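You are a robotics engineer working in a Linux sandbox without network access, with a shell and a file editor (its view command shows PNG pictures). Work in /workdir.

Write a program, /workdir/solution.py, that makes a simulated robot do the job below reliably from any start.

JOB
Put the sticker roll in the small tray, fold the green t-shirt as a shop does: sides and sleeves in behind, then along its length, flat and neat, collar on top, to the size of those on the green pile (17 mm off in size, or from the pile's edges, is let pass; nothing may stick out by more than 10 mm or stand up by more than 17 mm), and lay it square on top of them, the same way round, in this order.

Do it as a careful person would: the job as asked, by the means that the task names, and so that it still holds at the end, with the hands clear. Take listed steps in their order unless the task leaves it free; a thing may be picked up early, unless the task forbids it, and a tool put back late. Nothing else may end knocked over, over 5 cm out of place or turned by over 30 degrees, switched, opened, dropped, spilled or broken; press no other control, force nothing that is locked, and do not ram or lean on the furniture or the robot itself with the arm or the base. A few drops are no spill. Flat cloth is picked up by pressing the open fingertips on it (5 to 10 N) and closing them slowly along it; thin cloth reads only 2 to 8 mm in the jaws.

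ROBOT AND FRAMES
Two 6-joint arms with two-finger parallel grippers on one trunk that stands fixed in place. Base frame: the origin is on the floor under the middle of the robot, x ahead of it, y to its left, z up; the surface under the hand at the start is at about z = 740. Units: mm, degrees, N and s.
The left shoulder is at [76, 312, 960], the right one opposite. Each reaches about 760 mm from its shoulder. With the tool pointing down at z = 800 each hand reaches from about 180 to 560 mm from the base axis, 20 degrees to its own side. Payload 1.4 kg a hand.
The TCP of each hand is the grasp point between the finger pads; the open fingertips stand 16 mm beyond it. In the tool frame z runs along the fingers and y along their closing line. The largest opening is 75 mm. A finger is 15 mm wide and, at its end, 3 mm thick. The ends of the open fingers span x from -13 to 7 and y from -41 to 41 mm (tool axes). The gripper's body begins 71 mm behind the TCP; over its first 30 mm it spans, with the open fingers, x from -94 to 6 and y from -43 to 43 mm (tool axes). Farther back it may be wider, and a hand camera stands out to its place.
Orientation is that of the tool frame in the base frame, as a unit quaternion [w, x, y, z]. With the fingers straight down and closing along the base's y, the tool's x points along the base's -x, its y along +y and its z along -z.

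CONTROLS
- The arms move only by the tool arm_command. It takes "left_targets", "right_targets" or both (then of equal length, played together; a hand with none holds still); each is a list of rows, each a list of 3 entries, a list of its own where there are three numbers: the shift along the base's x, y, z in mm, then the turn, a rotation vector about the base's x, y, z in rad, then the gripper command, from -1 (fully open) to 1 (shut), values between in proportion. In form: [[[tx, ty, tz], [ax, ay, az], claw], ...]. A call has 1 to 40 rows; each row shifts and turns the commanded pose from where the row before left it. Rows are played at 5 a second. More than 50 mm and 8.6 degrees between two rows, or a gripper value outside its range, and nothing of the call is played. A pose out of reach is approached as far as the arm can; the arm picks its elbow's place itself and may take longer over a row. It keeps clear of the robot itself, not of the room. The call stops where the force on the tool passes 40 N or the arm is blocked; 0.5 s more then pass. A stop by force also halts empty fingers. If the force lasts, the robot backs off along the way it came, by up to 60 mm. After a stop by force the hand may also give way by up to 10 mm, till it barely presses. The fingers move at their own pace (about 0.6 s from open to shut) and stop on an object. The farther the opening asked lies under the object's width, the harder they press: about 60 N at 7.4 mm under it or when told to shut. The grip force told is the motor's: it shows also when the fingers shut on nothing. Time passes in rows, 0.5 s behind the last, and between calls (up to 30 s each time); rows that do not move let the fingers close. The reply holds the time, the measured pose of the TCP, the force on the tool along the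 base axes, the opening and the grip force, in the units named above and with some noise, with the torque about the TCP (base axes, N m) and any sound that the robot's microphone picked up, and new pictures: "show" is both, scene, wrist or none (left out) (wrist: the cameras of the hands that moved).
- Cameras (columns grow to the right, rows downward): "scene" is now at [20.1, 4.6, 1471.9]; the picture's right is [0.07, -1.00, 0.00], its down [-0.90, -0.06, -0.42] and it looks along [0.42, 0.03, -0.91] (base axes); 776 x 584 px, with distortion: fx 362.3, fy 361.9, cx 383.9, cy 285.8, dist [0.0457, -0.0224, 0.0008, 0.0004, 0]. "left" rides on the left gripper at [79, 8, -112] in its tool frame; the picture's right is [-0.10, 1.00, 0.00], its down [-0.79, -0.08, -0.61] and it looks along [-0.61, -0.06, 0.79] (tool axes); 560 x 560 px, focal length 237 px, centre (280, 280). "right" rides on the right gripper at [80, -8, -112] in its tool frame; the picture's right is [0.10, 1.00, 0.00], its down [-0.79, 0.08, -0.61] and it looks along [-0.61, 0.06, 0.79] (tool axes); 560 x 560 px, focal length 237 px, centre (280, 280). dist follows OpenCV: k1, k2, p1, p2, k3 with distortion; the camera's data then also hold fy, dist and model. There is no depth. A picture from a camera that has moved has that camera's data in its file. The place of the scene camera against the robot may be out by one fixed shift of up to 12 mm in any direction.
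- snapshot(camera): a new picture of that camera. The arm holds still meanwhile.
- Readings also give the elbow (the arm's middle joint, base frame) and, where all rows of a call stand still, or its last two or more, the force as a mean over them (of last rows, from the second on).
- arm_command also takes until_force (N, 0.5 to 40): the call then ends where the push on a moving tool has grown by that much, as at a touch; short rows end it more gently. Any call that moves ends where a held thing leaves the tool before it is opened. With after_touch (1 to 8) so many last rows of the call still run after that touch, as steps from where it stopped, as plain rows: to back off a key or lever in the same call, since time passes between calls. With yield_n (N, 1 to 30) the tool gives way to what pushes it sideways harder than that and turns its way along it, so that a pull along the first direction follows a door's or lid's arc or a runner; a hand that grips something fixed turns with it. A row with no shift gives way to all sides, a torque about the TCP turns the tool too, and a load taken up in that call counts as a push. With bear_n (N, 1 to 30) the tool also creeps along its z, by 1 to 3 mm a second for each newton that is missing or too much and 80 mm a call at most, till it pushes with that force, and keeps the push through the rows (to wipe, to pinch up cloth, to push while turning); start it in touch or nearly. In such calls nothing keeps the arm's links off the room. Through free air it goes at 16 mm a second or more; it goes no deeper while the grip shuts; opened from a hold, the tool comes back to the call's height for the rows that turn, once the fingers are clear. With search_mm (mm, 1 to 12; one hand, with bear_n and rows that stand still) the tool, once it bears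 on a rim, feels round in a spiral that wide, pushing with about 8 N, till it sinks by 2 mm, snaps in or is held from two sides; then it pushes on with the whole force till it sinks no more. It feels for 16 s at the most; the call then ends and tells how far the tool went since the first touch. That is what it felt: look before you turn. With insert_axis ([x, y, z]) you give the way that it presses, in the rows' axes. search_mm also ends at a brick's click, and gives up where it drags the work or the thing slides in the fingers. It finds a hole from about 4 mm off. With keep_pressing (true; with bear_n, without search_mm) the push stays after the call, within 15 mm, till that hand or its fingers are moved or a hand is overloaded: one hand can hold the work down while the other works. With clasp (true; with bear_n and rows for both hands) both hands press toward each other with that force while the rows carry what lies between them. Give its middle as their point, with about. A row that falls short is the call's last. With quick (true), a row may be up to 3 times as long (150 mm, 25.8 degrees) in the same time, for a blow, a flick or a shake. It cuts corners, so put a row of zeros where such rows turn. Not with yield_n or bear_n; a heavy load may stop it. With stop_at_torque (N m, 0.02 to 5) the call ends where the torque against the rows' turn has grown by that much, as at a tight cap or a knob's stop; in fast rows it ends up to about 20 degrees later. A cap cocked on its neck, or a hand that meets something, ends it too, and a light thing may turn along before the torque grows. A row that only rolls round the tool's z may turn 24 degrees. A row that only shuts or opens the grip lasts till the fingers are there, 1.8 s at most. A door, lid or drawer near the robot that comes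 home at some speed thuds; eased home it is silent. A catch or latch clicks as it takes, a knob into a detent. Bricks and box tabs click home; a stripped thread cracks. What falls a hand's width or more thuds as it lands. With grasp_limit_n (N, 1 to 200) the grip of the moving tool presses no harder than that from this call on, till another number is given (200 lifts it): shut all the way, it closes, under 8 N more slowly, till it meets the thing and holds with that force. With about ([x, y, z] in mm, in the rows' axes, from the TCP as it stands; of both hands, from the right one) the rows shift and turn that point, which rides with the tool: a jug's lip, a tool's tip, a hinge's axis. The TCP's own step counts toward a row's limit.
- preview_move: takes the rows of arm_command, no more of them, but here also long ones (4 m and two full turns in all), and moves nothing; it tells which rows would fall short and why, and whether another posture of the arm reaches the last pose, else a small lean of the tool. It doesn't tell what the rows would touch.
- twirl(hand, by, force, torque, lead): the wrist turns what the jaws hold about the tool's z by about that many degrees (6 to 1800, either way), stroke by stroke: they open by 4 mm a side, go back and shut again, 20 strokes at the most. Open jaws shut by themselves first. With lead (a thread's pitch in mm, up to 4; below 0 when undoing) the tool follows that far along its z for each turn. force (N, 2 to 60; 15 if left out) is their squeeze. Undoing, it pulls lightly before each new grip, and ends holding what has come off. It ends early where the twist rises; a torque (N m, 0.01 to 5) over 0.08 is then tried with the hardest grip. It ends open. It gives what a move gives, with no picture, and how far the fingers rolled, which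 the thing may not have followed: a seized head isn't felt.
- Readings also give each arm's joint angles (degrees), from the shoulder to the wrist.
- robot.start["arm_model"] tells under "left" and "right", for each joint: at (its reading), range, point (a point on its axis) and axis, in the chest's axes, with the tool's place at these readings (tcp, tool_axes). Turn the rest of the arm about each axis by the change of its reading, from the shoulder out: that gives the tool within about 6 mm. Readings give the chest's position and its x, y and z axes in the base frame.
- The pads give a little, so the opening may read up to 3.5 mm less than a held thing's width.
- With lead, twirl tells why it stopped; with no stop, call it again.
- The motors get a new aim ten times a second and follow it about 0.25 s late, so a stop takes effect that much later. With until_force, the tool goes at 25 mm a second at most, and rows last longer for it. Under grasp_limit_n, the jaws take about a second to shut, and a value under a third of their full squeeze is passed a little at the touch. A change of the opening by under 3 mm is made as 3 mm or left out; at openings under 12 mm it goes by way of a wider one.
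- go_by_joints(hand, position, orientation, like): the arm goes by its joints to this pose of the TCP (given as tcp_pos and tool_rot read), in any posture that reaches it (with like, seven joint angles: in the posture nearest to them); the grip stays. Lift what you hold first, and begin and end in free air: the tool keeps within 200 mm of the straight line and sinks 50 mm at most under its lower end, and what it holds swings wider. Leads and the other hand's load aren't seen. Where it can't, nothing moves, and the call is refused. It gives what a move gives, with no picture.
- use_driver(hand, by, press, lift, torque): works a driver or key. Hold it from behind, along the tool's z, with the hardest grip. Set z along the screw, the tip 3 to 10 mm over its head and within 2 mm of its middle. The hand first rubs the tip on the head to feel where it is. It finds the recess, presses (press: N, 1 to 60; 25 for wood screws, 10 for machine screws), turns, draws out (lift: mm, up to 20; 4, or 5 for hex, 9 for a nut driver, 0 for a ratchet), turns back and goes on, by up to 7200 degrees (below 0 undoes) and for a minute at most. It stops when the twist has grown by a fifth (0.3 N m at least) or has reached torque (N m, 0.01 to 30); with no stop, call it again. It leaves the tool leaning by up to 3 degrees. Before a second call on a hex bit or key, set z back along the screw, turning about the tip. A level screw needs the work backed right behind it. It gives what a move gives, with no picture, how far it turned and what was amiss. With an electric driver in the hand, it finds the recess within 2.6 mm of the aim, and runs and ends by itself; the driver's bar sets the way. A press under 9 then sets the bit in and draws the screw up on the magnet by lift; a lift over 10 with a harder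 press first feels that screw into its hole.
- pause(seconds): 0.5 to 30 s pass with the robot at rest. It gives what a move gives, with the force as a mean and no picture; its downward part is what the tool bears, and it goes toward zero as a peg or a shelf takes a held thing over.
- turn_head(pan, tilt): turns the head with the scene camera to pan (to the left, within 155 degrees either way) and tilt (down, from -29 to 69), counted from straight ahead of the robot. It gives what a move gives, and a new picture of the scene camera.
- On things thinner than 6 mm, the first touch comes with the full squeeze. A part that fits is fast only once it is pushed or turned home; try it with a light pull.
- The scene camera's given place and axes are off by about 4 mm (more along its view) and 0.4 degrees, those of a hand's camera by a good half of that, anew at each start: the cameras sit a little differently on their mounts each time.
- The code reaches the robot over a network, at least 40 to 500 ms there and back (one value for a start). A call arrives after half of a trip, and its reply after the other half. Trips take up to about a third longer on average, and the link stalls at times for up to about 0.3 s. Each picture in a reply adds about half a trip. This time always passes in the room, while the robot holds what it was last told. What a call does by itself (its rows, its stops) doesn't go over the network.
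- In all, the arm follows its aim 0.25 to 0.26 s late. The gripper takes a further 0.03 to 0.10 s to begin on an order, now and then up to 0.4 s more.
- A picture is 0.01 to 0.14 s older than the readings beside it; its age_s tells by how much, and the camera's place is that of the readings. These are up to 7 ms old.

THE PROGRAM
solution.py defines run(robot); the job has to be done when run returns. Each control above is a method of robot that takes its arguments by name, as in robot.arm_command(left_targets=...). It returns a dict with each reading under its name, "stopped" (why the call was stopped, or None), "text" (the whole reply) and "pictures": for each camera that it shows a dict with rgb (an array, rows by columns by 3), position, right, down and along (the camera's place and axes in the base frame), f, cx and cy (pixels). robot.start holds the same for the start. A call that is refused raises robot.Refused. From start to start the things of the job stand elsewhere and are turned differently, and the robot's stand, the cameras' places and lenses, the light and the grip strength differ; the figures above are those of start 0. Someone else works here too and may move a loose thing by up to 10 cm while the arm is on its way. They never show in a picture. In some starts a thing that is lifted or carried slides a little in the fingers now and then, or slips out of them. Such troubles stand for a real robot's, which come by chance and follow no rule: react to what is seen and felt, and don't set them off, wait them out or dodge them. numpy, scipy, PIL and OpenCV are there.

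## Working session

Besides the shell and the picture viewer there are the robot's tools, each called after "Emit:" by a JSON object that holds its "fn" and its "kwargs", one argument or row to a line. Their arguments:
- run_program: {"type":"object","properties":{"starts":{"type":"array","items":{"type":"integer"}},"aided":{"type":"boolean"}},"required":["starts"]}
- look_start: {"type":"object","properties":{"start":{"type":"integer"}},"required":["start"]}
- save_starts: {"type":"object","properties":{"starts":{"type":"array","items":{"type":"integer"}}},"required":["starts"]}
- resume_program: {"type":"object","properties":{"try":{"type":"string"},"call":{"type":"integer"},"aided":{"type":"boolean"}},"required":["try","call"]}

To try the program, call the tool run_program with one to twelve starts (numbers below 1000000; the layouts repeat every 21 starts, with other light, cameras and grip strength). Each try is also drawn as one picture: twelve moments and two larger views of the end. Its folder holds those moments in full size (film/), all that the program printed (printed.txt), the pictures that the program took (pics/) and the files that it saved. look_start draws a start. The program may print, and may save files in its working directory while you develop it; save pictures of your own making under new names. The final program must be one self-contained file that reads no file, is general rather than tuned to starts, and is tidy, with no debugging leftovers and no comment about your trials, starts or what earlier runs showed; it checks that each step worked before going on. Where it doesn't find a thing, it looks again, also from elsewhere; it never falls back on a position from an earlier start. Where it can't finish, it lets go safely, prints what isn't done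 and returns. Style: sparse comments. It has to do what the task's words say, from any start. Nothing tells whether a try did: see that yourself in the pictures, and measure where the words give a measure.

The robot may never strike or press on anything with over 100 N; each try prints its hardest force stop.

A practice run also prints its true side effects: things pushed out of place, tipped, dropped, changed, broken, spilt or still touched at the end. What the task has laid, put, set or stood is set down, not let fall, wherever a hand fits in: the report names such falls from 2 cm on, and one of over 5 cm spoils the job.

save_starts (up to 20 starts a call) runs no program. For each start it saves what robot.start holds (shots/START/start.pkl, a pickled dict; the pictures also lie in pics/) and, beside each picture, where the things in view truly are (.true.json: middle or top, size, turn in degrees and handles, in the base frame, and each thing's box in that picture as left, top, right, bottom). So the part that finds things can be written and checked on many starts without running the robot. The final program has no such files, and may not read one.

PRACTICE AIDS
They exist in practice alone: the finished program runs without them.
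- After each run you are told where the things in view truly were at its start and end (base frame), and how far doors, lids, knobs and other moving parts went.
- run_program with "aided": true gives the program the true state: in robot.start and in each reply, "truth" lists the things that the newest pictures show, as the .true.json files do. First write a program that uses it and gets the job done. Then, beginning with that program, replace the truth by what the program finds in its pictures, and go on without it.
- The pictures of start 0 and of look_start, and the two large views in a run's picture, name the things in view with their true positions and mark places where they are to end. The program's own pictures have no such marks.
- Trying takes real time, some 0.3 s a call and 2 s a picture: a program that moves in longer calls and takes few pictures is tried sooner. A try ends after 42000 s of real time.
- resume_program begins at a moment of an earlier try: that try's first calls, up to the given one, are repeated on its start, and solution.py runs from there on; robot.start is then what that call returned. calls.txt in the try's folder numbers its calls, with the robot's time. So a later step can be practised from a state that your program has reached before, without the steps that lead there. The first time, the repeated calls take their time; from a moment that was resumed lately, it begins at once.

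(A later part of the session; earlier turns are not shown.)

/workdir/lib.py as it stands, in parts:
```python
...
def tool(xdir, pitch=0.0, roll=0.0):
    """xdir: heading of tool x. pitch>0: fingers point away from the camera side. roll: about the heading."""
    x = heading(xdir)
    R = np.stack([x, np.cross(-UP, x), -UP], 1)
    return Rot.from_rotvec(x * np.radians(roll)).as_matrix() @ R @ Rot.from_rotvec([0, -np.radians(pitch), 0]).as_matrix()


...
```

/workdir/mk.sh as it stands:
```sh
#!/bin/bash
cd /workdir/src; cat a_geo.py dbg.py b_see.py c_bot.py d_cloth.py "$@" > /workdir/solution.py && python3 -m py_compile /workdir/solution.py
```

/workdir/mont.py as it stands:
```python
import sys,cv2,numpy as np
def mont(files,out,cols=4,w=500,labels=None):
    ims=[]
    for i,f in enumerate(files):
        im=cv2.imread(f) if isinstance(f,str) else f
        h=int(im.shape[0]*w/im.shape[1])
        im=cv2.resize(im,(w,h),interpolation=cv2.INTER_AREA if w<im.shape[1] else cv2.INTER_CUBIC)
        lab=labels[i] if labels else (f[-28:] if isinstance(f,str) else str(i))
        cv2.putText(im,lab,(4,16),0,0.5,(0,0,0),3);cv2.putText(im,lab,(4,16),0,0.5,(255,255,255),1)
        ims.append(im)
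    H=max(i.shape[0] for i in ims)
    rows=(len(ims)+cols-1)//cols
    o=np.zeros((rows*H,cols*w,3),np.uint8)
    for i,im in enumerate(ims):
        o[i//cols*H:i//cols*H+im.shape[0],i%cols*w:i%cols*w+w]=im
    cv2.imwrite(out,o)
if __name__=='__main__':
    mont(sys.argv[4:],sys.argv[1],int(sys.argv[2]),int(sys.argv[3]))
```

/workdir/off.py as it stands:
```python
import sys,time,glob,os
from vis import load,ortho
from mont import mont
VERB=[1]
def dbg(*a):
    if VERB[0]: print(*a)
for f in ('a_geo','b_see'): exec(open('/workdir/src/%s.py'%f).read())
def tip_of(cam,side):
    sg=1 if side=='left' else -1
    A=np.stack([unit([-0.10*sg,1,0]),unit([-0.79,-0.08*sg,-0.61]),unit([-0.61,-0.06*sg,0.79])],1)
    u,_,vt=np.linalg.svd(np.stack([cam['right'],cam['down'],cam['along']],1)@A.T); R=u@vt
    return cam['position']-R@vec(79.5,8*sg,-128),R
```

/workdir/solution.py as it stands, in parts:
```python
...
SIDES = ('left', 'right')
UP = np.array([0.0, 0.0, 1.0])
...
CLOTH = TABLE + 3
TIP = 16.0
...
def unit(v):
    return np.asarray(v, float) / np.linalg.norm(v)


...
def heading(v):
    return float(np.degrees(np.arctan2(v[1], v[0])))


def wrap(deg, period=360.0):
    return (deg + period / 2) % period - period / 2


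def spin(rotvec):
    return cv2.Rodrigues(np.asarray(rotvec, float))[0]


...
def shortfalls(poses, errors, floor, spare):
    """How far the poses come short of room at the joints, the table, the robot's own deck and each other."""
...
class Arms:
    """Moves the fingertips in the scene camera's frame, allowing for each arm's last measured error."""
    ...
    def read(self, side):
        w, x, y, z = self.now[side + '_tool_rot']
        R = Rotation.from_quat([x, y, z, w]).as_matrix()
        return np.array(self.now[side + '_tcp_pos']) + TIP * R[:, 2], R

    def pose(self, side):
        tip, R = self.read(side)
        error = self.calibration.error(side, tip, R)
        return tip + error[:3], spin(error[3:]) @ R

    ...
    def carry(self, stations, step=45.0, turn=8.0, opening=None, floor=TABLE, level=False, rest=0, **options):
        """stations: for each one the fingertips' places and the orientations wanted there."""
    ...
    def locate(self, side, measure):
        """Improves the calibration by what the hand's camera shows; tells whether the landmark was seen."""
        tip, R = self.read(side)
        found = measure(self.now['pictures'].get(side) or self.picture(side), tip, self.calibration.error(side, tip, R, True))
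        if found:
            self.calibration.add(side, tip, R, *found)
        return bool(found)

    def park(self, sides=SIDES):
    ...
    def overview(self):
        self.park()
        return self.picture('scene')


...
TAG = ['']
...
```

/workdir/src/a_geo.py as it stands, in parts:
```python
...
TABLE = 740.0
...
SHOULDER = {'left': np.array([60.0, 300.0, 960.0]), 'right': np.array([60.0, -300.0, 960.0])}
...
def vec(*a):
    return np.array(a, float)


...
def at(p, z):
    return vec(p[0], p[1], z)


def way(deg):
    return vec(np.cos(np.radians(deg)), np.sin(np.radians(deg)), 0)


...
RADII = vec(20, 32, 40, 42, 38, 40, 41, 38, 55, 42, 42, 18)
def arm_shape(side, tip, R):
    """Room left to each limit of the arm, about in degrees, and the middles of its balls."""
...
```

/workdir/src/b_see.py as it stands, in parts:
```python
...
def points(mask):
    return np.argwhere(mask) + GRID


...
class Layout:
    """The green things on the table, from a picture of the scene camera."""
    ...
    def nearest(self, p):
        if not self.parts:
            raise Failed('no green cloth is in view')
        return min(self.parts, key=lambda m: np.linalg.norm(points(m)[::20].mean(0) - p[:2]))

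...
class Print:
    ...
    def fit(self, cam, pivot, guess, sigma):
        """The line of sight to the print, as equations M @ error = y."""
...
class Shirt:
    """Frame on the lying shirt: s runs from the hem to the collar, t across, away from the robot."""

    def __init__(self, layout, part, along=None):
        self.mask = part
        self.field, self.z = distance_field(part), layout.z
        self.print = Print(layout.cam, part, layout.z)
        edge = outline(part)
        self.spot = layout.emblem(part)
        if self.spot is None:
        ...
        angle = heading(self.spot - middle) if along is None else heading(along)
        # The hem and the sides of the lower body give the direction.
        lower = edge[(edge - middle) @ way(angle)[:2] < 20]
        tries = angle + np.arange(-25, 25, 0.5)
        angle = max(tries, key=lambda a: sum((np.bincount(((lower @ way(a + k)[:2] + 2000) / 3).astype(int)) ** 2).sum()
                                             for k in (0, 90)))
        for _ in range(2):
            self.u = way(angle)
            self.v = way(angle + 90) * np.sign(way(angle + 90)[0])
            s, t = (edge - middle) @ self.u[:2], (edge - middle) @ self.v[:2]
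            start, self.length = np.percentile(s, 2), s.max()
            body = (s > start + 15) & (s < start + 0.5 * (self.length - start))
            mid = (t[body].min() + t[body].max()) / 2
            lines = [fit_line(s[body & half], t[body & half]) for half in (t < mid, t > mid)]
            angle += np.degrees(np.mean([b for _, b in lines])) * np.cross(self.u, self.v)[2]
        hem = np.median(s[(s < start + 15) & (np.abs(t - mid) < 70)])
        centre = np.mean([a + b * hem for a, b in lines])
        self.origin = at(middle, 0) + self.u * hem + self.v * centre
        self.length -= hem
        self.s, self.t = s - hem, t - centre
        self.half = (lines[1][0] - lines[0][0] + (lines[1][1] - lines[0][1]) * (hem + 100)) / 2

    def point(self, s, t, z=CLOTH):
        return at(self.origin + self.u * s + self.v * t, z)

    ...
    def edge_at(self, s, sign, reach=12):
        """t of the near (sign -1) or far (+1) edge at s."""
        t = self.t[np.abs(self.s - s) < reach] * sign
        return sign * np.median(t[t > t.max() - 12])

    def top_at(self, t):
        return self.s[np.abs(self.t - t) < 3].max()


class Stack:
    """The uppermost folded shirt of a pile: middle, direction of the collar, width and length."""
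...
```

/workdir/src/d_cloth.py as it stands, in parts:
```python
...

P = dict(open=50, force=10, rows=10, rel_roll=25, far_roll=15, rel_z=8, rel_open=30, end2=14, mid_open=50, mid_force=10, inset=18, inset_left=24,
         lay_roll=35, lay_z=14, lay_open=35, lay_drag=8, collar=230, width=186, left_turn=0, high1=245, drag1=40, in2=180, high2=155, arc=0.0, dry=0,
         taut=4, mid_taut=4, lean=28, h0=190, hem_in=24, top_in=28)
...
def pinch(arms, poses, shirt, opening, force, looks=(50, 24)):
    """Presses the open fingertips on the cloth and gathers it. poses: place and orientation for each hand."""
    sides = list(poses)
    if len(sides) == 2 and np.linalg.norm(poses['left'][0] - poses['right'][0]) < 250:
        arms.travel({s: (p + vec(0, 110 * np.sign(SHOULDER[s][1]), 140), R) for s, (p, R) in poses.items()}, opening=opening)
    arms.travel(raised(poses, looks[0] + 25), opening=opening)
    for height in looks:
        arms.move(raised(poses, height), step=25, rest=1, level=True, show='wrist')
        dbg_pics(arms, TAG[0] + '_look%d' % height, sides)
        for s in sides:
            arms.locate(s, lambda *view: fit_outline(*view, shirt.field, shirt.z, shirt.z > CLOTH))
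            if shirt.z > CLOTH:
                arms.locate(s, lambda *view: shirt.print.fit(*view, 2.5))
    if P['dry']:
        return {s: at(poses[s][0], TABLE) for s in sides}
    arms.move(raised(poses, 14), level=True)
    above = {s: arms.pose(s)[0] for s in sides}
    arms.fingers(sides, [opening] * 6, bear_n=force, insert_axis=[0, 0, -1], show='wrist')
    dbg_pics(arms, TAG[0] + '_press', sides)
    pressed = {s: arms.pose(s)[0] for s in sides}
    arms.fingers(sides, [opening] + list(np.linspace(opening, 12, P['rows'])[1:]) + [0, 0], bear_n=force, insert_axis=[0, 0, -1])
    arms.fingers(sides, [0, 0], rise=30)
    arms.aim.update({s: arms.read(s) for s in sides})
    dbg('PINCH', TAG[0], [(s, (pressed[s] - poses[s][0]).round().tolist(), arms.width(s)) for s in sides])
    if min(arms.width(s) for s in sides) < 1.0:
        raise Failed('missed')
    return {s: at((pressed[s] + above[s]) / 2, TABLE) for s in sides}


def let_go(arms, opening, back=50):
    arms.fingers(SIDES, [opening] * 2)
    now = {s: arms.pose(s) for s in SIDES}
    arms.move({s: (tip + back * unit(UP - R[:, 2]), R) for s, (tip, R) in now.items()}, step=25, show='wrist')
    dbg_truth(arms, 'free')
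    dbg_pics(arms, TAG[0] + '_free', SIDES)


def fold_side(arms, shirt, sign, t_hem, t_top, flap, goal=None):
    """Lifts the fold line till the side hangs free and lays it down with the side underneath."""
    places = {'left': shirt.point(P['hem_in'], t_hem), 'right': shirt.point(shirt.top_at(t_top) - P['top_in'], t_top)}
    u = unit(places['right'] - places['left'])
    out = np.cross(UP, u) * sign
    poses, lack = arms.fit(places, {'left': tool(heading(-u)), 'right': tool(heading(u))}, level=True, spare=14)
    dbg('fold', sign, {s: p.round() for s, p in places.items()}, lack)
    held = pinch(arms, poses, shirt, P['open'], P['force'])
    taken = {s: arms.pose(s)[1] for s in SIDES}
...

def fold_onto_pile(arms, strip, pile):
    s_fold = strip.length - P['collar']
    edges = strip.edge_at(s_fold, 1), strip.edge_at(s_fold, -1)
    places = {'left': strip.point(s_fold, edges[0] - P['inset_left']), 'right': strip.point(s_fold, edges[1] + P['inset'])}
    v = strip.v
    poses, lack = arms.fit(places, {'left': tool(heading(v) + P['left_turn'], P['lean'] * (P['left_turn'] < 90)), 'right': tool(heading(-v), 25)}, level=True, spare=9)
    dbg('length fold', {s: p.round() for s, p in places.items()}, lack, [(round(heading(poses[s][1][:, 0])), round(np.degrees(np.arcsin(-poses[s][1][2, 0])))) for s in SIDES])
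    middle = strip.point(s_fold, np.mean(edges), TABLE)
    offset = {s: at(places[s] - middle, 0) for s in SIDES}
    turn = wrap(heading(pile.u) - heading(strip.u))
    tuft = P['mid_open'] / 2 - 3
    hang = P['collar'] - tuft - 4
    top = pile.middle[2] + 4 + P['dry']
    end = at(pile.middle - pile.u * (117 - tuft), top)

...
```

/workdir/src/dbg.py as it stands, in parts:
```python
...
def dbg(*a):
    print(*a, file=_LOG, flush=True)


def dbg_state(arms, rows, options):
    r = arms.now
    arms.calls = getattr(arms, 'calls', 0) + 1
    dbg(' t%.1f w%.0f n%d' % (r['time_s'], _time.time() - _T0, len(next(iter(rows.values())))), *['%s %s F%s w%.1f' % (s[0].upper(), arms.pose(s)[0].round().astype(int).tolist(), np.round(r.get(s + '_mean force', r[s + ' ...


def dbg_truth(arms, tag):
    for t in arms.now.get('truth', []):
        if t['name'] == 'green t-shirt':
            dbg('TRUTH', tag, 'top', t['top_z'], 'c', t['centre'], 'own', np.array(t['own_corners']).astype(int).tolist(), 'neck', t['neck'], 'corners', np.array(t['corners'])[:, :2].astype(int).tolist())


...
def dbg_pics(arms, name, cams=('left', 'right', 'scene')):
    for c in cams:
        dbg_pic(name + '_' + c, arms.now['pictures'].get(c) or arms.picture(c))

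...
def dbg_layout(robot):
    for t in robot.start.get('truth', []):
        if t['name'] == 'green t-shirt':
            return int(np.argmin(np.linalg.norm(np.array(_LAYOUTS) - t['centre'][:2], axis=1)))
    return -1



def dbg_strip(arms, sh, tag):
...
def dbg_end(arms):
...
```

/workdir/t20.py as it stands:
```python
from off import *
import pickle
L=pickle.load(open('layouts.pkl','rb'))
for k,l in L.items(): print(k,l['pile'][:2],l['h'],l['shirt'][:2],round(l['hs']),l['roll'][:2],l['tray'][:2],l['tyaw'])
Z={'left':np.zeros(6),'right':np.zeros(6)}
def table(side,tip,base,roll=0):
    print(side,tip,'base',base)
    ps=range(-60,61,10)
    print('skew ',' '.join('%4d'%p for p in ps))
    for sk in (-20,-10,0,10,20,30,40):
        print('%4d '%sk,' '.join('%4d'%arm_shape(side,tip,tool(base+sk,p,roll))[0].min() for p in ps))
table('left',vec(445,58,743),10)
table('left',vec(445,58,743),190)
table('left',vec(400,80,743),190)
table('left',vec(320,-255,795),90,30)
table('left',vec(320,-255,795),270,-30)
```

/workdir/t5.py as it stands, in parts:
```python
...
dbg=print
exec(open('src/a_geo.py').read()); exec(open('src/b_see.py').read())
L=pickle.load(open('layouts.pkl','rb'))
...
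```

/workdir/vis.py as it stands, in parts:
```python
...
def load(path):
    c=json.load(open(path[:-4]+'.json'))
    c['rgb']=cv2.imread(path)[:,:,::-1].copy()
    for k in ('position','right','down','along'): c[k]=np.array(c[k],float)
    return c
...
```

```bash
cd /workdir && sed -i "s/l\['roll'\]\[:2\],l\['tray'\]\[:2\]/l['roll'],l['tray']/" t20.py && python3 t20.py
```

```text
0 [ 395. -293.] 2.0 [449.0, 51.0] -90 [529.0, 326.0, 754.0] [611.0, -279.0, 751.0] 167.0
1 [ 424. -375.] 7.0 [427.0, -12.0] -86 [339.0, 261.0, 754.0] [627.0, -376.0, 751.0] -180.0
2 [ 423. -343.] 5.0 [405.0, 5.0] -79 [323.0, 312.0, 754.0] None None
3 [ 406. -259.] 4.0 [415.0, 85.0] -83 [402.0, 421.0, 754.0] [621.0, -303.0, 751.0] 170.0
4 [ 386. -316.] 13.0 [439.0, 47.0] -91 [425.0, 365.0, 754.0] [601.0, -327.0, 751.0] 173.0
5 [ 443. -347.] 5.0 [435.0, 8.0] -82 [315.0, 269.0, 754.0] [649.0, -321.0, 751.0] -179.0
6 [ 451. -349.] 6.0 [444.0, 15.0] -84 [437.0, 368.0, 754.0] None None
7 [ 423. -240.] 20.0 [416.0, 119.0] -82 [441.0, 458.0, 754.0] [636.0, -193.0, 751.0] -175.0
8 [ 450. -291.] -1.0 [455.0, 59.0] -86 [394.0, 363.0, 754.0] [657.0, -303.0, 751.0] -180.0
9 [ 437. -443.] 9.0 [422.0, -74.0] -82 [525.0, 240.0, 754.0] [646.0, -423.0, 751.0] -176.0
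10 [ 428. -297.] 6.0 [417.0, 49.0] -81 [374.0, 333.0, 754.0] [632.0, -282.0, 751.0] -170.0
11 [ 423. -410.] -5.0 [438.0, -67.0] -86 [457.0, 261.0, 754.0] None None
12 [ 448. -333.] 5.0 [437.0, 29.0] -83 [368.0, 304.0, 754.0] None None
13 [ 437. -323.] 4.0 [421.0, 31.0] -83 [349.0, 299.0, 754.0] [639.0, -322.0, 751.0] -177.0
14 [ 446. -491.] -6.0 [487.0, -137.0] -92 [501.0, 201.0, 754.0] None None
15 [ 394. -313.] -6.0 [447.0, 44.0] -91 [477.0, 339.0, 754.0] None None
16 [ 430. -314.] 15.0 [419.0, 39.0] -81 [454.0, 321.0, 754.0] [642.0, -269.0, 751.0] -175.0
17 [ 383. -299.] -19.0 [438.0, 66.0] -92 [498.0, 348.0, 754.0] [597.0, -317.0, 751.0] 174.0
18 [ 433. -318.] 11.0 [412.0, 42.0] -81 [405.0, 351.0, 754.0] None None
19 [ 462. -289.] 8.0 [427.0, 90.0] -81 [358.0, 361.0, 754.0] None None
left [445.  58. 743.] base 10
skew   -60  -50  -40  -30  -20  -10    0   10   20   30   40   50   60
 -20   -40  -36  -34  -33  -33  -33  -35  -37  -39  -42  -45  -54  -76
 -10   -29  -24  -21  -20  -21  -22  -24  -27  -30  -34  -38  -48  -69
   0   -15  -10   -8   -8   -9  -11  -13  -17  -21  -25  -30  -40  -61
  10     1    4    5    4    2    0   -3   -7  -11  -16  -22  -30  -50
  20    15   20   18   16   13   10    7    3   -1   -7  -13  -24  -36
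  30    15   25   31   28   24   21   17   13    8    2   -3  -18  -27
  40    18   26   33   36   35   31   27   23   18   13    7    0  -16
left [445.  58. 743.] base 190
skew   -60  -50  -40  -30  -20  -10    0   10   20   30   40   50   60
 -20  -110  -93  -74  -52  -28   -2   24   48   51   50   48   43   35
 -10  -103  -86  -67  -45  -22    1   26   47   51   48   46   43   37
   0   -92  -76  -57  -37  -15    6   29   46   51   47   44   36   28
  10   -79  -63  -45  -26   -6   13   32   45   50   47   40   31   21
  20   -64  -47  -30  -13    4   20   34   44   50   46   37   27   16
  30   -45  -29  -13    1   16   28   36   42   46   42   35   25   15
  40   -23   -9    6   18   28   33   38   39   35   31   26   20   11
left [400.  80. 743.] base 190
skew   -60  -50  -40  -30  -20  -10    0   10   20   30   40   50   60
 -20   -78  -60  -40  -18    3   24   41   52   50   48   39   31   25
 -10   -70  -53  -33  -14    8   26   42   52   50   47   43   35   30
   0   -60  -43  -24  -12   13   29   42   53   49   46   42   35   26
  10   -47  -30  -16    2   19   32   43   53   49   45   39   29   19
  20   -32  -19   -4   13   25   36   44   52   49   45   36   26   15
  30   -22   -6   11   22   32   39   46   48   45   41   35   25   15
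  40    -3   12   24   32   39   43   43   38   34   29   23   16    6
left [ 320. -255.  795.] base 90
skew   -60  -50  -40  -30  -20  -10    0   10   20   30   40   50   60
 -20  -201 -196 -188 -178 -167 -153 -137 -120 -101  -81  -59  -34   -8
 -10  -210 -203 -194 -181 -167 -150 -131 -110  -87  -62  -36   -8   18
   0  -217 -208 -196 -181 -164 -144 -122  -98  -71  -43  -14   14   28
  10  -220 -209 -195 -179 -159 -136 -111  -84  -55  -25    5   31   31
  20  -220 -208 -192 -173 -151 -126  -99  -69  -39   -7   22   29   29
  30  -218 -203 -186 -165 -141 -114  -85  -54  -23    7   28   27   26
  40  -212 -196 -176 -153 -128  -99  -69  -39   -8   21   26   25   23
left [ 320. -255.  795.] base 270
skew   -60  -50  -40  -30  -20  -10    0   10   20   30   40   50   60
 -20   -31  -18  -21  -42  -63  -83 -102 -120 -137 -153 -168 -181 -191
 -10   -49  -36  -26  -19  -42  -66  -89 -110 -131 -150 -167 -182 -195
   0   -56  -52  -42  -34  -28  -48  -74  -99 -123 -144 -164 -182 -197
  10   -46  -54  -56  -48  -41  -36  -59  -87 -113 -137 -159 -179 -196
  20   -38  -44  -50  -58  -55  -48  -43  -73 -101 -128 -152 -173 -192
  30   -31  -35  -39  -45  -51  -58  -55  -58  -88 -116 -142 -165 -186
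  40   -25  -27  -30  -34  -39  -45  -52  -58  -74 -103 -130 -155 -177
```

```bash
cd /workdir && cat > t20.py <<'E'
from off import *
Z={'left':np.zeros(6),'right':np.zeros(6)}
def room(side,tip,R):
    r,c=arm_shape(side,tip,R)
    deck = np.hypot(np.maximum(c[:, 0] - 168, 0), np.maximum(c[:, 2] - 862, 0)) - RADII
    above=(c[:,2]-RADII-TABLE)[2:]
    v=[r.min(),deck.min(),above.min()-10]
    return '%4d%s'%(min(v),('RBPYLB'[r.argmin()],'d','t')[int(np.argmin(v))])
def table(side,tip,base,roll=0,sks=(-20,-10,0,10,20,30)):
    print(side,tip,'base',base)
    ps=range(-30,61,10)
    print('skew ',' '.join('%4d '%p for p in ps))
    for sk in sks:
        print('%4d '%sk,' '.join(room(side,tip,tool(base+sk,p,roll)) for p in ps))
if __name__=='__main__':
  table('right',vec(350,-150,743),95,sks=(0,10,20,30))
  table('right',vec(345,-65,743),98,sks=(0,10,20,30))
  table('right',vec(615,-95,750),180,-25,sks=(0,10,20))
  table('right',vec(615,-95,750),180,25,sks=(0,10,20))
  table('left',vec(240,-95,750),180,-25,sks=(0,))
  table('left',vec(615,95,743),180,0,sks=(0,-10))
  table('left',vec(615,150,743),180,0,sks=(0,-10))
  table('right',vec(240,95,743),180,0,sks=(0,))
  table('right',vec(240,150,743),180,0,sks=(0,10))
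  table('left',vec(427,45,743),90,0,sks=(0,))
E
python3 t20.py
```

```text
right [ 350. -150.  743.] base 95
skew   -30   -20   -10     0    10    20    30    40    50    60 
   0     4t   22t   20L   15L    9L    2L   -4L  -11L  -20L  -29L
  10     4t   22t   30L   25L   19L   13L    6L   -2L  -11L  -29t
  20     4t   22t   38t   35L   29L   23L   16L    8L   -3t  -29t
  30     4t   22t   38t   45L   39L   34L   28L   20L   -3t  -29t
right [345. -65. 743.] base 98
skew   -30   -20   -10     0    10    20    30    40    50    60 
   0     4t   13L    9L    4L    0L   -5L  -12L  -18L  -26L  -34L
  10     4t   22t   19L   15L    9L    4L   -2L   -9L  -18L  -29t
  20     4t   22t   30L   25L   20L   14L    7L    0L   -8L  -29t
  30     4t   22t   38t   35L   30L   24L   18L   11L   -3t  -29t
right [615. -95. 750.] base 180
skew   -30   -20   -10     0    10    20    30    40    50    60 
   0  -133R -106R  -78R  -48R  -17R   11R   39R   25t    1t  -21t
  10  -145R -119R  -91R  -61R  -30R    0R   29R   25t    1t  -21t
  20  -153R -129R -102R  -73R  -43R  -12R   17R   25t    1t  -21t
right [615. -95. 750.] base 180
skew   -30   -20   -10     0    10    20    30    40    50    60 
   0  -162R -142R -120R  -95R  -68R  -41R  -12R   15R    1t  -21t
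  10  -159R -137R -112R  -85R  -56R  -27R    3R   25t    1t  -21t
  20  -154R -129R -103R  -74R  -44R  -13R   17R   25t    1t  -21t
left [240. -95. 750.] base 180
skew   -30   -20   -10     0    10    20    30    40    50    60 
   0   -39R  -30R  -21R  -13d  -18d  -18d  -18d  -21d  -36d  -41d
left [615.  95. 743.] base 180
skew   -30   -20   -10     0    10    20    30    40    50    60 
   0  -144R -120R  -94R  -66R  -38R  -10R   17R   22t   -3t  -29t
 -10  -148R -123R  -96R  -68R  -38R   -9R   20R   22t   -3t  -29t
left [615. 150. 743.] base 180
skew   -30   -20   -10     0    10    20    30    40    50    60 
   0  -135R -110R  -84R  -56R  -27R    1R   30R   22t   -3t  -29t
 -10  -137R -113R  -86R  -57R  -27R    2R   31R   22t   -3t  -29t
right [240.  95. 743.] base 180
skew   -30   -20   -10     0    10    20    30    40    50    60 
   0     4P   19P    8d   -8d  -18d  -18d  -18d  -18d  -30d  -40d
right [240. 150. 743.] base 180
skew   -30   -20   -10     0    10    20    30    40    50    60 
   0   -23R   -8R    6R   -8d  -18d  -18d  -18d  -18d  -30d  -40d
  10   -37R  -19R   -1R   -8d  -18d  -18d  -18d  -18d  -30d  -40d
left [427.  45. 743.] base 90
skew   -30   -20   -10     0    10    20    30    40    50    60 
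   0   -17R    1R   20R   35P   46P   52B   46t   22t   -3t  -29t
```

```bash
cd /workdir && cp -r src src_v2 && cat > t21.py <<'E'
from off import *
import pickle
L=pickle.load(open('layouts.pkl','rb'))
def boxgap(c,mid,h,hl,hw,top):
    d=c-at(mid,0)
    a=np.abs(d@way(h))-hl; b=np.abs(d@way(h+90))-hw; z=c[:,2]-top
    return np.linalg.norm(np.maximum([a,b,z],0),axis=0)
def room(side,tip,R,l):
    r,c=arm_shape(side,tip,R)
    deck = np.hypot(np.maximum(c[:, 0] - 168, 0), np.maximum(c[:, 2] - 862, 0)) - RADII
    above=(c[:,2]-RADII-TABLE)[2:]
    tray=l['tray'] or l['pile']+vec(210,0,0)
    ob=min((boxgap(c,l['pile'],l['h'],115,95,782)-RADII).min(),(boxgap(c,tray,0,58,58,775)-RADII).min())
    return min(r.min(),deck.min()/1.5,(above.min()-10)/2,ob/1.5)
def best(side,tip,H,l,roll=0,ps=range(-25,50,5)):
    return max((room(side,tip,tool(H+180,p,roll),l),p) for p in ps)
for k in (0,1,3,7,8,9,14,17,19):
    l=L[k]; cen=vec(*l['shirt'][:2],0)+vec(281,-111,0)
    res=[]
    for H in (-15,-10,-5,0,5):
      for xh in range(215,300,12):
        for yh in range(-40,81,15):
            u,v=way(H),way(H+90); o=vec(xh,yh,745); P=lambda s,t:o+u*s+v*t
            vis=min(P(0,-95)[0],P(0,166)[0])-208
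            edge=600-np.linalg.norm((P(24,120)-cen)[:2])
            if vis<0 or edge<15: continue
            top=(790-np.linalg.norm((P(400,-75+290)-SHOULDER['right'])[:2]))/2
            a=[best('left',P(24,-75),H,l,-10,(-25,-20,-15,-10,0)),best('right',P(400,-75),H,l,-15,(20,30,40)),best('right',P(24,95),H,l,0,(-25,-20,-15,-10,0)),best('left',P(400,95),H,l,0,(25,30,35,40)),(top,0)]
            res.append((round(min(x[0] for x in a)),H,xh,yh,[(round(x),p) for x,p in a]))
    res.sort(reverse=True)
    print(k); [print('  ',r) for r in res[:3]]
E
python3 t21.py
```

```text
0
   (13, 0, 215, 5, [(13, -15), (23, 30), (14, -15), (18, 30), (15, 0)])
   (12, -10, 239, 20, [(12, -15), (23, 30), (20, -10), (12, 40), (12, 0)])
   (11, 5, 227, -10, [(15, -10), (11, 40), (16, -15), (20, 30), (11, 0)])
1
   (13, 0, 215, 5, [(13, -15), (23, 30), (14, -15), (18, 30), (15, 0)])
   (12, -10, 239, 20, [(12, -15), (23, 30), (20, -10), (12, 40), (12, 0)])
   (11, 5, 227, -10, [(15, -10), (11, 40), (16, -15), (20, 30), (11, 0)])
3
   (13, 0, 215, 5, [(13, -15), (23, 30), (14, -15), (18, 30), (15, 0)])
   (12, -10, 239, 20, [(12, -15), (22, 30), (20, -10), (12, 40), (12, 0)])
   (11, 5, 227, -10, [(15, -10), (11, 40), (16, -15), (20, 30), (11, 0)])
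7
   (13, 0, 215, 5, [(13, -15), (16, 30), (14, -15), (18, 30), (15, 0)])
   (11, 5, 227, -10, [(15, -10), (11, 40), (16, -15), (20, 30), (11, 0)])
   (10, 0, 227, 5, [(12, -15), (14, 30), (16, -15), (18, 35), (10, 0)])
8
   (13, 0, 215, 5, [(13, -15), (23, 30), (14, -15), (18, 30), (15, 0)])
   (12, -10, 239, 20, [(12, -15), (23, 30), (20, -10), (12, 40), (12, 0)])
   (11, 5, 227, -10, [(15, -10), (11, 40), (16, -15), (20, 30), (11, 0)])
9
   (13, 0, 215, 5, [(13, -15), (23, 30), (14, -15), (18, 30), (15, 0)])
   (12, -10, 239, 20, [(12, -15), (23, 30), (20, -10), (12, 40), (12, 0)])
   (11, 5, 227, -10, [(15, -10), (11, 40), (16, -15), (20, 30), (11, 0)])
14
   (0, 0, 275, -25, [(4, 0), (11, 40), (23, 0), (0, 40), (2, 0)])
   (-1, 0, 263, -40, [(-1, 0), (11, 40), (20, -10), (3, 40), (11, 0)])
   (-2, -5, 251, -40, [(3, 0), (23, 30), (20, -10), (-2, 40), (20, 0)])
17
   (13, 0, 215, 5, [(13, -15), (23, 30), (14, -15), (18, 30), (15, 0)])
   (12, -10, 239, 20, [(12, -15), (23, 30), (20, -10), (12, 40), (12, 0)])
   (11, 5, 227, -10, [(15, -10), (11, 40), (16, -15), (20, 30), (11, 0)])
19
   (13, 0, 215, 5, [(13, -15), (23, 30), (14, -15), (18, 30), (15, 0)])
   (12, -10, 239, 20, [(12, -15), (19, 30), (20, -10), (12, 40), (12, 0)])
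   (11, 5, 227, -10, [(15, -10), (11, 40), (16, -15), (20, 30), (11, 0)])
```

```bash
cd /workdir && python3 - <<'E'
import re
p='src/b_see.py'; s=open(p).read()
s=s.replace("self.v = way(angle + 90) * np.sign(way(angle + 90)[0])","self.v = way(angle + 90)")
s=s.replace(" * np.cross(self.u, self.v)[2]","")
s=s.replace("t across, away from the robot.","t across, to the left of that.")
s=s.replace("t of the near (sign -1) or far (+1) edge at s.","t of the right (sign -1) or left (+1) edge at s.")
open(p,'w').write(s)
p='src/d_cloth.py'; s=open(p).read()
a=s.index('def fold_side'); b=s.index('def fold_onto_pile')
s=s[:a]+'''def fold_side(arms, shirt, sign, t_hem, t_top, goal=None):
    """Lifts the fold line till the side hangs free and lays it down with the side underneath."""
    hem, top = SIDES[::-sign]
    places = {hem: shirt.point(P['hem_in'], t_hem), top: shirt.point(shirt.top_at(t_top) - P['top_in'], t_top)}
    u = unit(places[top] - places[hem])
    out = np.cross(UP, u) * sign
    poses, lack = arms.fit(places, {hem: tool(heading(-u), -12), top: tool(heading(-u), P['lean1'] if goal else 25)}, level=True, spare=12)
    dbg('fold', sign, {s: p.round() for s, p in places.items()}, lack, dbg_lean(poses))
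    held = pinch(arms, poses, shirt, P['open'], P['force'])
    taken = {s: arms.pose(s)[1] for s in SIDES}
    middle = (places['left'] + places['right']) / 2
    reach = np.linalg.norm(held['right'] - held['left']) / 2 + P['taut']
    shift, turn = (goal[0] + way(goal[1]) * (reach + P['hem_in']) - middle, wrap(goal[1] - heading(u))) if goal else (np.zeros(3), 0)

    def line(centre, turned, roll=0.0):
        Q = spin(UP * np.radians(turn * turned))
        lean = spin(np.cross(UP, Q @ out) * np.radians(roll))
        return {hem: centre - Q @ u * reach, top: centre + Q @ u * reach}, {s: lean @ Q @ taken[s] for s in SIDES}

    def centre(inward, height, moved=1.0):
        return at(middle + shift * moved - spin(UP * np.radians(turn * moved)) @ out * inward, TABLE + height + P['dry'])

    def station(inward, height, roll, moved=1.0):
        return line(centre(inward, height, moved), moved, roll)

    if goal:
        roll, high, end, inward = P['rel_roll'], P['high1'], 0, P['in1']
        a, b = centre(200, high, 0), centre(inward, high)
        arms.carry([station(15, 40, 0, 0), station(60, 90, 0, 0), station(110, 140, 0, 0), station(160, 200, 0, 0)] +
                   [line(a + (b - a) * f, f) for f in (0, 0.25, 0.5, 0.75, 1)], step=28, rest=2, show='both')
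        low = inward - P['drag1']
        down = [station(inward - 15, min(high, low), 0)] + [station(P['drag1'] + h - 15, h, roll * (1 - h / low)) for h in (low * 0.75, low * 0.5, low * 0.25, 25)]
    else:
        roll, high, end, inward = P['far_roll'], P['high2'], P['end2'], P['in2']
        arms.carry([station(15, 35, 0), station(40, 75, 0), station(85, 122, 0), station(130, high - 3, 0), station(inward, high, 0)], step=25, rest=3, show='both')
        down = [station(end + (inward - end) * f, high * f + P['rel_z'] * (1 - f) + 6, roll * (1 - f)) for f in (0.66, 0.33, 0.1)]
    dbg_truth(arms, 'top')
    dbg_pics(arms, TAG[0] + '_top')
    arms.carry(down + [station(end, P['rel_z'], roll)], step=20, show='wrist')
    dbg_truth(arms, 'down')
    dbg_pics(arms, TAG[0] + '_down', SIDES)
    let_go(arms, P['rel_open'])


'''+s[b:]
s=s.replace("edges[0] - P['inset_left']","edges[0] - P['inset']")
s=s.replace("{'left': tool(heading(v) + P['left_turn'], P['lean'] * (P['left_turn'] < 90)), 'right': tool(heading(-v), 25)}","{'left': tool(heading(v), P['lean']), 'right': tool(heading(-v), P['lean'])}")
s=s.replace("[(round(heading(poses[s][1][:, 0])), round(np.degrees(np.arcsin(-poses[s][1][2, 0])))) for s in SIDES])","dbg_lean(poses))")
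s=s.replace("inset=18, inset_left=24,","inset=48, lean1=15, in1=285,").replace("left_turn=0, ","").replace("lean=28","lean=40").replace("in2=180, high2=155","in2=178, high2=163")
open(p,'w').write(s)
open('src/dbg.py','a').write('''

def dbg_lean(poses):
    return [(s[0], round(heading(R[:, 0])), round(np.degrees(np.arcsin(-R[2, 0]))), round(np.degrees(np.arcsin(R[2, 1])))) for s, (_, R) in poses.items()]
''')
s=open('src/dbg.py').read()
s=s.replace("r['stopped'] or '', [l[:150]","dbg_lean({s: arms.pose(s) for s in rows}), r['stopped'] or '', [l[:150]")
open('src/dbg.py','w').write(s)
E
cat > src/x1.py <<'E'


def run(robot):
    k = dbg_layout(robot)
    i = [0, 1, 2, 3, 4, 5, 6, 7, 8, 10, 12, 13].index(k)
    V = dict(inset=(36, 48, 58)[i % 3], mid_open=(45, 70)[i // 3 % 2], mid_force=(7, 13)[i // 6], high1=(250, 345)[i % 2], rows=(5, 10)[i // 2 % 2],
             taut=(1, 5)[i // 4 % 2], mid_taut=3)
    P.update(V)
    dbg('PARAM', k, V)
    arms = Arms(robot)
    try:
        arms.park()
        arms.now = robot.turn_head(pan=0, tilt=60)
        cam = arms.now['pictures']['scene']
        dbg_pic('map0', cam)
        layout = Layout(cam)
        shirt = Shirt(layout, layout.parts[0])
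        pile = Stack(cam, points(layout.parts[1]).mean(0), 778)
        dbg('pile', pile.middle, heading(pile.u), pile.width, pile.length)
        half = P['width'] / 2 + 2
        TAG[0] = 'a'
        centre = vec(440, 5, CLOTH)
        fold_side(arms, shirt, -1, -half, -half, (vec(218, 5 - 75, CLOTH), 0))
        cam = arms.overview()
        dbg_pic('map1', cam)
        layout = Layout(cam)
        one = Shirt(layout, layout.nearest(centre), way(0)) if not P['dry'] else dbg_fake(shirt, 218, 40, 126)
        dbg_strip(arms, one, 'one')
        TAG[0] = 'b'
        fold_side(arms, one, 1, one.edge_at(40, -1) + 2 * half, one.edge_at(370, -1) + 2 * half)
        cam = arms.overview()
        dbg_pic('map2', cam)
        layout = Layout(cam, CLOTH + 5)
        strip = Shirt(layout, layout.nearest(centre), one.u) if not P['dry'] else dbg_fake(shirt, 218, 5, 95)
        dbg_strip(arms, strip, 'strip')
        TAG[0] = 'c'
        fold_onto_pile(arms, strip, pile)
        dbg_pic('map3', arms.overview())
        dbg_end(arms)
    except Failed as e:
        print('failed', TAG, e)
E
cat >> src/dbg.py <<'E'


def dbg_fake(shirt, x, y, half):
    import copy
    f = copy.copy(shirt)
    f.origin, f.u, f.v = vec(x, y, 0), way(0), way(90)
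    f.edge_at = lambda s, sign, reach=12: sign * half
    f.top_at = lambda t: 428
    return f
E
python3 - <<'E'
p='/workdir/src/d_cloth.py'; s=open(p).read()
s=s.replace("        for s in sides:\n            arms.locate(s, lambda *view: fit_outline","        for s in sides * (not P['dry'] or TAG[0] == 'a'):\n            arms.locate(s, lambda *view: fit_outline")
open(p,'w').write(s)
E
cat > fake.py <<'E'
# kinematic stand-in for the robot: python3 fake.py START
import sys,pickle,os,numpy as np
from vis import load
k=sys.argv[1]
os.makedirs('/tmp/fk',exist_ok=True); os.chdir('/tmp/fk')
exec(open('/workdir/solution.py').read())
class Fake:
    class Refused(Exception): pass
    def __init__(s):
        s.start=pickle.load(open('/workdir/shots/%s/start.pkl'%k,'rb'))
        l=pickle.load(open('/workdir/layouts.pkl','rb'))[int(k)]
        s.start['truth']=[dict(name='green t-shirt',centre=l['shirt'])]
        s.r={a:b for a,b in s.start.items() if a not in('truth',)}; s.r['stopped']=None; s.r['text']=''
        s.r['pictures']=dict(s.r['pictures'],scene=load('/workdir/runs/015_start%s/map0.png'%k))
    def turn_head(s,**k): return dict(s.r)
    def snapshot(s,**k): return dict(s.r)
    def pause(s,**k): return dict(s.r)
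    def preview_move(s,**k): return {'text':''}
    def arm_command(s,**k):
        n=len(k.get('left_targets') or k.get('right_targets')); worst=(0,0,0)
        for i in range(n):
            poses={}
            for side in SIDES:
                w,x,y,z=s.r[side+'_tool_rot']; R=Rotation.from_quat([x,y,z,w]).as_matrix(); p=np.array(s.r[side+'_tcp_pos'])
                if side+'_targets' in k:
                    d,r,c=k[side+'_targets'][i]; p=p+d; R=spin(r)@R
                    x,y,z,w=Rotation.from_matrix(R).as_quat()
                    s.r.update({side+'_tool_rot':[w,x,y,z],side+'_tcp_pos':p,side+'_gripper_width':max(4,(1-c)*37.5)})
                poses[side]=p+TIP*R[:,2],R
            sh=shortfalls(poses,{a:np.zeros(6) for a in SIDES},TABLE,4)
            worst=max(worst,(round(sh.max(),1),int(sh.argmax()),i))
        s.r['time_s']+=0.2*n+0.8
        if worst[0]>0: dbg('   !! row lack',worst)
        return dict(s.r)
P['dry']=0.01
Arms.locate=lambda *a:True
dbg_pic=lambda *a:None
run(Fake())
print(open('log.txt').read())
E
./mk.sh x1.py && ls shots | head -30 | tr '\n' ' ' && python3 fake.py 13 | sed -E 's/F\[[^]]*\] //g; s/ w[0-9]+ / /; s/, /,/g' | cut -c1-200
```

```text
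0 1 10 11 12 13 14 15 16 17 18 19 2 3 4 5 6 7 8 9 Traceback (most recent call last):
  File "/workdir/fake.py", line 38, in <module>
    run(Fake())
    ~~~^^^^^^^^
  File "<string>", line 884, in run
NameError: name 'TAG' is not defined
```

```bash
cd /workdir && printf "\nTAG = ['']\n" >> src/dbg.py && ./mk.sh x1.py && python3 fake.py 13 | sed -E 's/F\[[^]]*\] //g; s/ w[0-9]+ / /; s/, /,/g' | cut -c1-200
```

```text
PARAM 13 {'inset': 58,'mid_open': 70,'mid_force': 13,'high1': 345,'rows': 10,'taut': 1,'mid_taut': 3}
 t2.8 n10 L [230,520,930] w75.0 R [230,-520,930] w75.0 [('l',-170,0,0),('r',170,0,0)]  
pile [ 426.97630784 -318.07019947  778.        ] 4.285437860975994 172.8478421046899 214.74773470781656
fold -1 {'left': array([296.,234.,743.]),'right': array([ 341.,-140., 743.])} 0.0 [('l',97,-12,0),('r',101,12,0)]
 t6.4 n14 L [296,234,818] w50.0 R [341,-140,818] w50.0 [('l',98,-12,0),('r',103,12,0)]  
 t7.8 n3 L [296,234,793] w50.0 R [341,-140,793] w50.0 [('l',97,-12,0),('r',101,12,0)]  
 t9.2 n3 L [296,234,767] w50.0 R [341,-140,767] w50.0 [('l',97,-12,0),('r',101,12,0)]  
 t16.6 n33 L [242,215,1085] w50.0 R [620,215,1085] w50.0 [('l',-178,25,-11),('r',121,52,38)]  
 t22.6 n26 L [242,-70,748] w50.0 R [620,-70,748] w50.0 [('l',-175,-10,16),('r',175,20,26)]  
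 t23.8 n2 L [242,-70,748] w30.0 R [620,-70,748] w30.0 [('l',-175,-10,16),('r',175,20,26)]  
 t25.2 n3 L [247,-77,797] w30.0 R [611,-82,796] w30.0 [('l',-175,-8,12),('r',175,20,26)]  
 t26.6 n3 L [247,-77,880] w30.0 R [574,-96,880] w30.0 [('l',-174,-5,4),('r',175,20,26)]  
 t30.2 n14 L [230,520,930] w30.0 R [230,-520,930] w30.0 [('l',-170,0,0),('r',171,0,0)]  
STRIP one at [443,40] 0 [[-126,126],[-126,126],[-126,126],[-126,126],[-126,126]] spot [211,-101] len 448 
fold 1 {'right': array([242.,104.,743.]),'left': array([618.,104.,743.])} 0.0 [('r',170,-13,0),('l',175,28,0)]
 t34.2 n16 R [242,104,818] w50.0 L [618,104,818] w50.0 [('r',170,-10,5),('l',176,27,-3)]  
 t35.6 n3 R [242,104,793] w50.0 L [618,104,793] w50.0 [('r',165,-17,0),('l',172,32,0)]  
 t37.0 n3 R [242,104,767] w50.0 L [618,104,767] w50.0 [('r',169,-14,0),('l',174,29,0)]  
 t40.6 n14 R [241,-74,903] w50.0 L [619,-74,903] w50.0 [('r',169,-14,0),('l',-180,50,-9)]  
 t44.0 n13 R [241,90,748] w50.0 L [619,90,748] w50.0 [('r',166,-9,-12),('l',-178,29,-16)]  
 t45.2 n2 L [619,90,748] w30.0 R [241,90,748] w30.0 [('l',-178,29,-16),('r',166,-9,-12)]  
 t46.6 n3 L [607,98,796] w30.0 R [246,94,798] w30.0 [('l',-178,27,-18),('r',165,-8,-10)]  
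 t48.0 n3 L [569,111,880] w30.0 R [246,94,880] w30.0 [('l',-178,27,-18),('r',165,-7,-3)]  
 t52.0 n16 L [230,520,930] w30.0 R [230,-520,930] w30.0 [('l',-171,0,0),('r',170,0,0)]  
STRIP strip at [443,5] 0 [[-95,95],[-95,95],[-95,95],[-95,95],[-95,95]] spot [211,-66] len 448 
length fold {'left': array([436., 42.,743.]),'right': array([436.,-32.,743.])} 0.0 [('l',90,40,0),('r',-90,40,0)]
 t57.0 n21 L [369,-222,916] w70.0 R [375,-422,916] w70.0 [('l',81,37,17),('r',-96,30,-13)]  
 t58.4 n3 L [369,-282,906] w70.0 R [375,-362,906] w70.0 [('l',78,41,18),('r',-88,34,-14)]  
 t60.0 n4 L [359,-283,841] w70.0 R [365,-363,841] w70.0 [('l',65,36,34),('r',-81,33,-29)]  
 t61.2 n2 L [369,-282,906] w70.0 R [375,-362,906] w70.0 [('l',77,40,19),('r',-87,34,-16)]  
 t62.6 n3 L [369,-192,916] w70.0 R [375,-452,916] w70.0 [('l',77,40,19),('r',-100,30,-13)]  
 t65.4 n10 L [433,154,883] w70.0 R [433,-144,883] w70.0 [('l',90,40,0),('r',-90,40,0)]  
 t67.0 n4 L [433,44,858] w70.0 R [433,-34,858] w70.0 [('l',90,40,0),('r',-90,40,0)]  
 t68.4 n3 L [433,44,833] w70.0 R [433,-34,833] w70.0 [('l',90,40,0),('r',-90,40,0)]  
 t69.8 n3 L [433,44,788] w70.0 R [433,-34,788] w70.0 [('l',90,40,0),('r',-90,40,0)]  
 t73.0 n12 L [436,45,984] w70.0 R [436,-35,984] w70.0 [('l',90,40,0),('r',-90,40,0)]  
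 t77.8 n20 L [546,-269,984] w70.0 R [552,-349,984] w70.0 [('l',59,70,17),('r',-85,36,-17)]  
 t80.8 n11 L [442,-277,884] w70.0 R [448,-357,884] w70.0 [('l',68,34,34),('r',-72,32,-33)]  
 t83.6 n10 L [339,-285,796] w70.0 R [345,-364,796] w70.0 [('l',63,36,36),('r',-84,33,-30)]  
 t84.8 n2 L [339,-285,796] w35.0 R [345,-364,796] w35.0 [('l',63,36,36),('r',-84,33,-30)]  
 t86.2 n3 L [326,-265,840] w35.0 R [331,-378,842] w35.0 [('l',63,36,36),('r',-88,32,-29)]  
 t87.2 n1 L [326,-265,880] w35.0 R [331,-378,880] w35.0 [('l',63,36,36),('r',-88,32,-29)]  
 t88.4 n2 L [326,-175,880] w35.0 R [331,-468,880] w35.0 [('l',63,36,36),('r',-102,29,-28)]  
 t93.4 n21 L [230,520,930] w35.0 R [230,-520,930] w35.0 [('l',-171,1,0),('r',171,1,0)]  
END no truth
```

```bash
cd /workdir && for k in 0 1 3 6 7; do echo == $k; python3 fake.py $k | sed -E 's/F\[[^]]*\] //g; s/ w[0-9]+ / /; s/, /,/g' | grep -A1 "lack\|^fold -1" | cut -c1-170; done
```

```text
== 0
fold -1 {'left': array([353.,265.,743.]),'right': array([ 356.,-110., 743.])} 0.0 [('l',90,-12,0),('r',102,9,0)]
 t6.4 n14 L [353,265,818] w50.0 R [356,-110,818] w50.0 [('l',92,-12,0),('r',103,8,0)]  
== 1
fold -1 {'left': array([319.,199.,743.]),'right': array([ 344.,-176., 743.])} 0.0 [('l',94,-12,0),('r',96,14,0)]
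 t7.2 n14 L [319,199,818] w50.0 R [344,-176,818] w50.0 [('l',95,-12,0),('r',97,13,0)]  
== 3
fold -1 {'left': array([294.,278.,743.]),'right': array([336.,-93.,743.])} 0.0 [('l',96,-12,0),('r',107,9,0)]
 t6.4 n14 L [294,278,818] w50.0 R [336,-93,818] w50.0 [('l',98,-12,0),('r',108,9,0)]  
== 6
fold -1 {'left': array([329.,210.,743.]),'right': array([ 368.,-164., 743.])} 0.0 [('l',96,-12,0),('r',97,14,0)]
 t7.4 n14 L [329,210,818] w50.0 R [368,-164,818] w50.0 [('l',97,-12,0),('r',98,14,0)]  
== 7
fold -1 {'left': array([297.,308.,743.]),'right': array([352.,-63.,743.])} 0.0 [('l',98,-12,0),('r',109,9,0)]
 t6.8 n14 L [297,308,818] w50.0 R [352,-63,818] w50.0 [('l',100,-12,0),('r',110,9,0)]  
```

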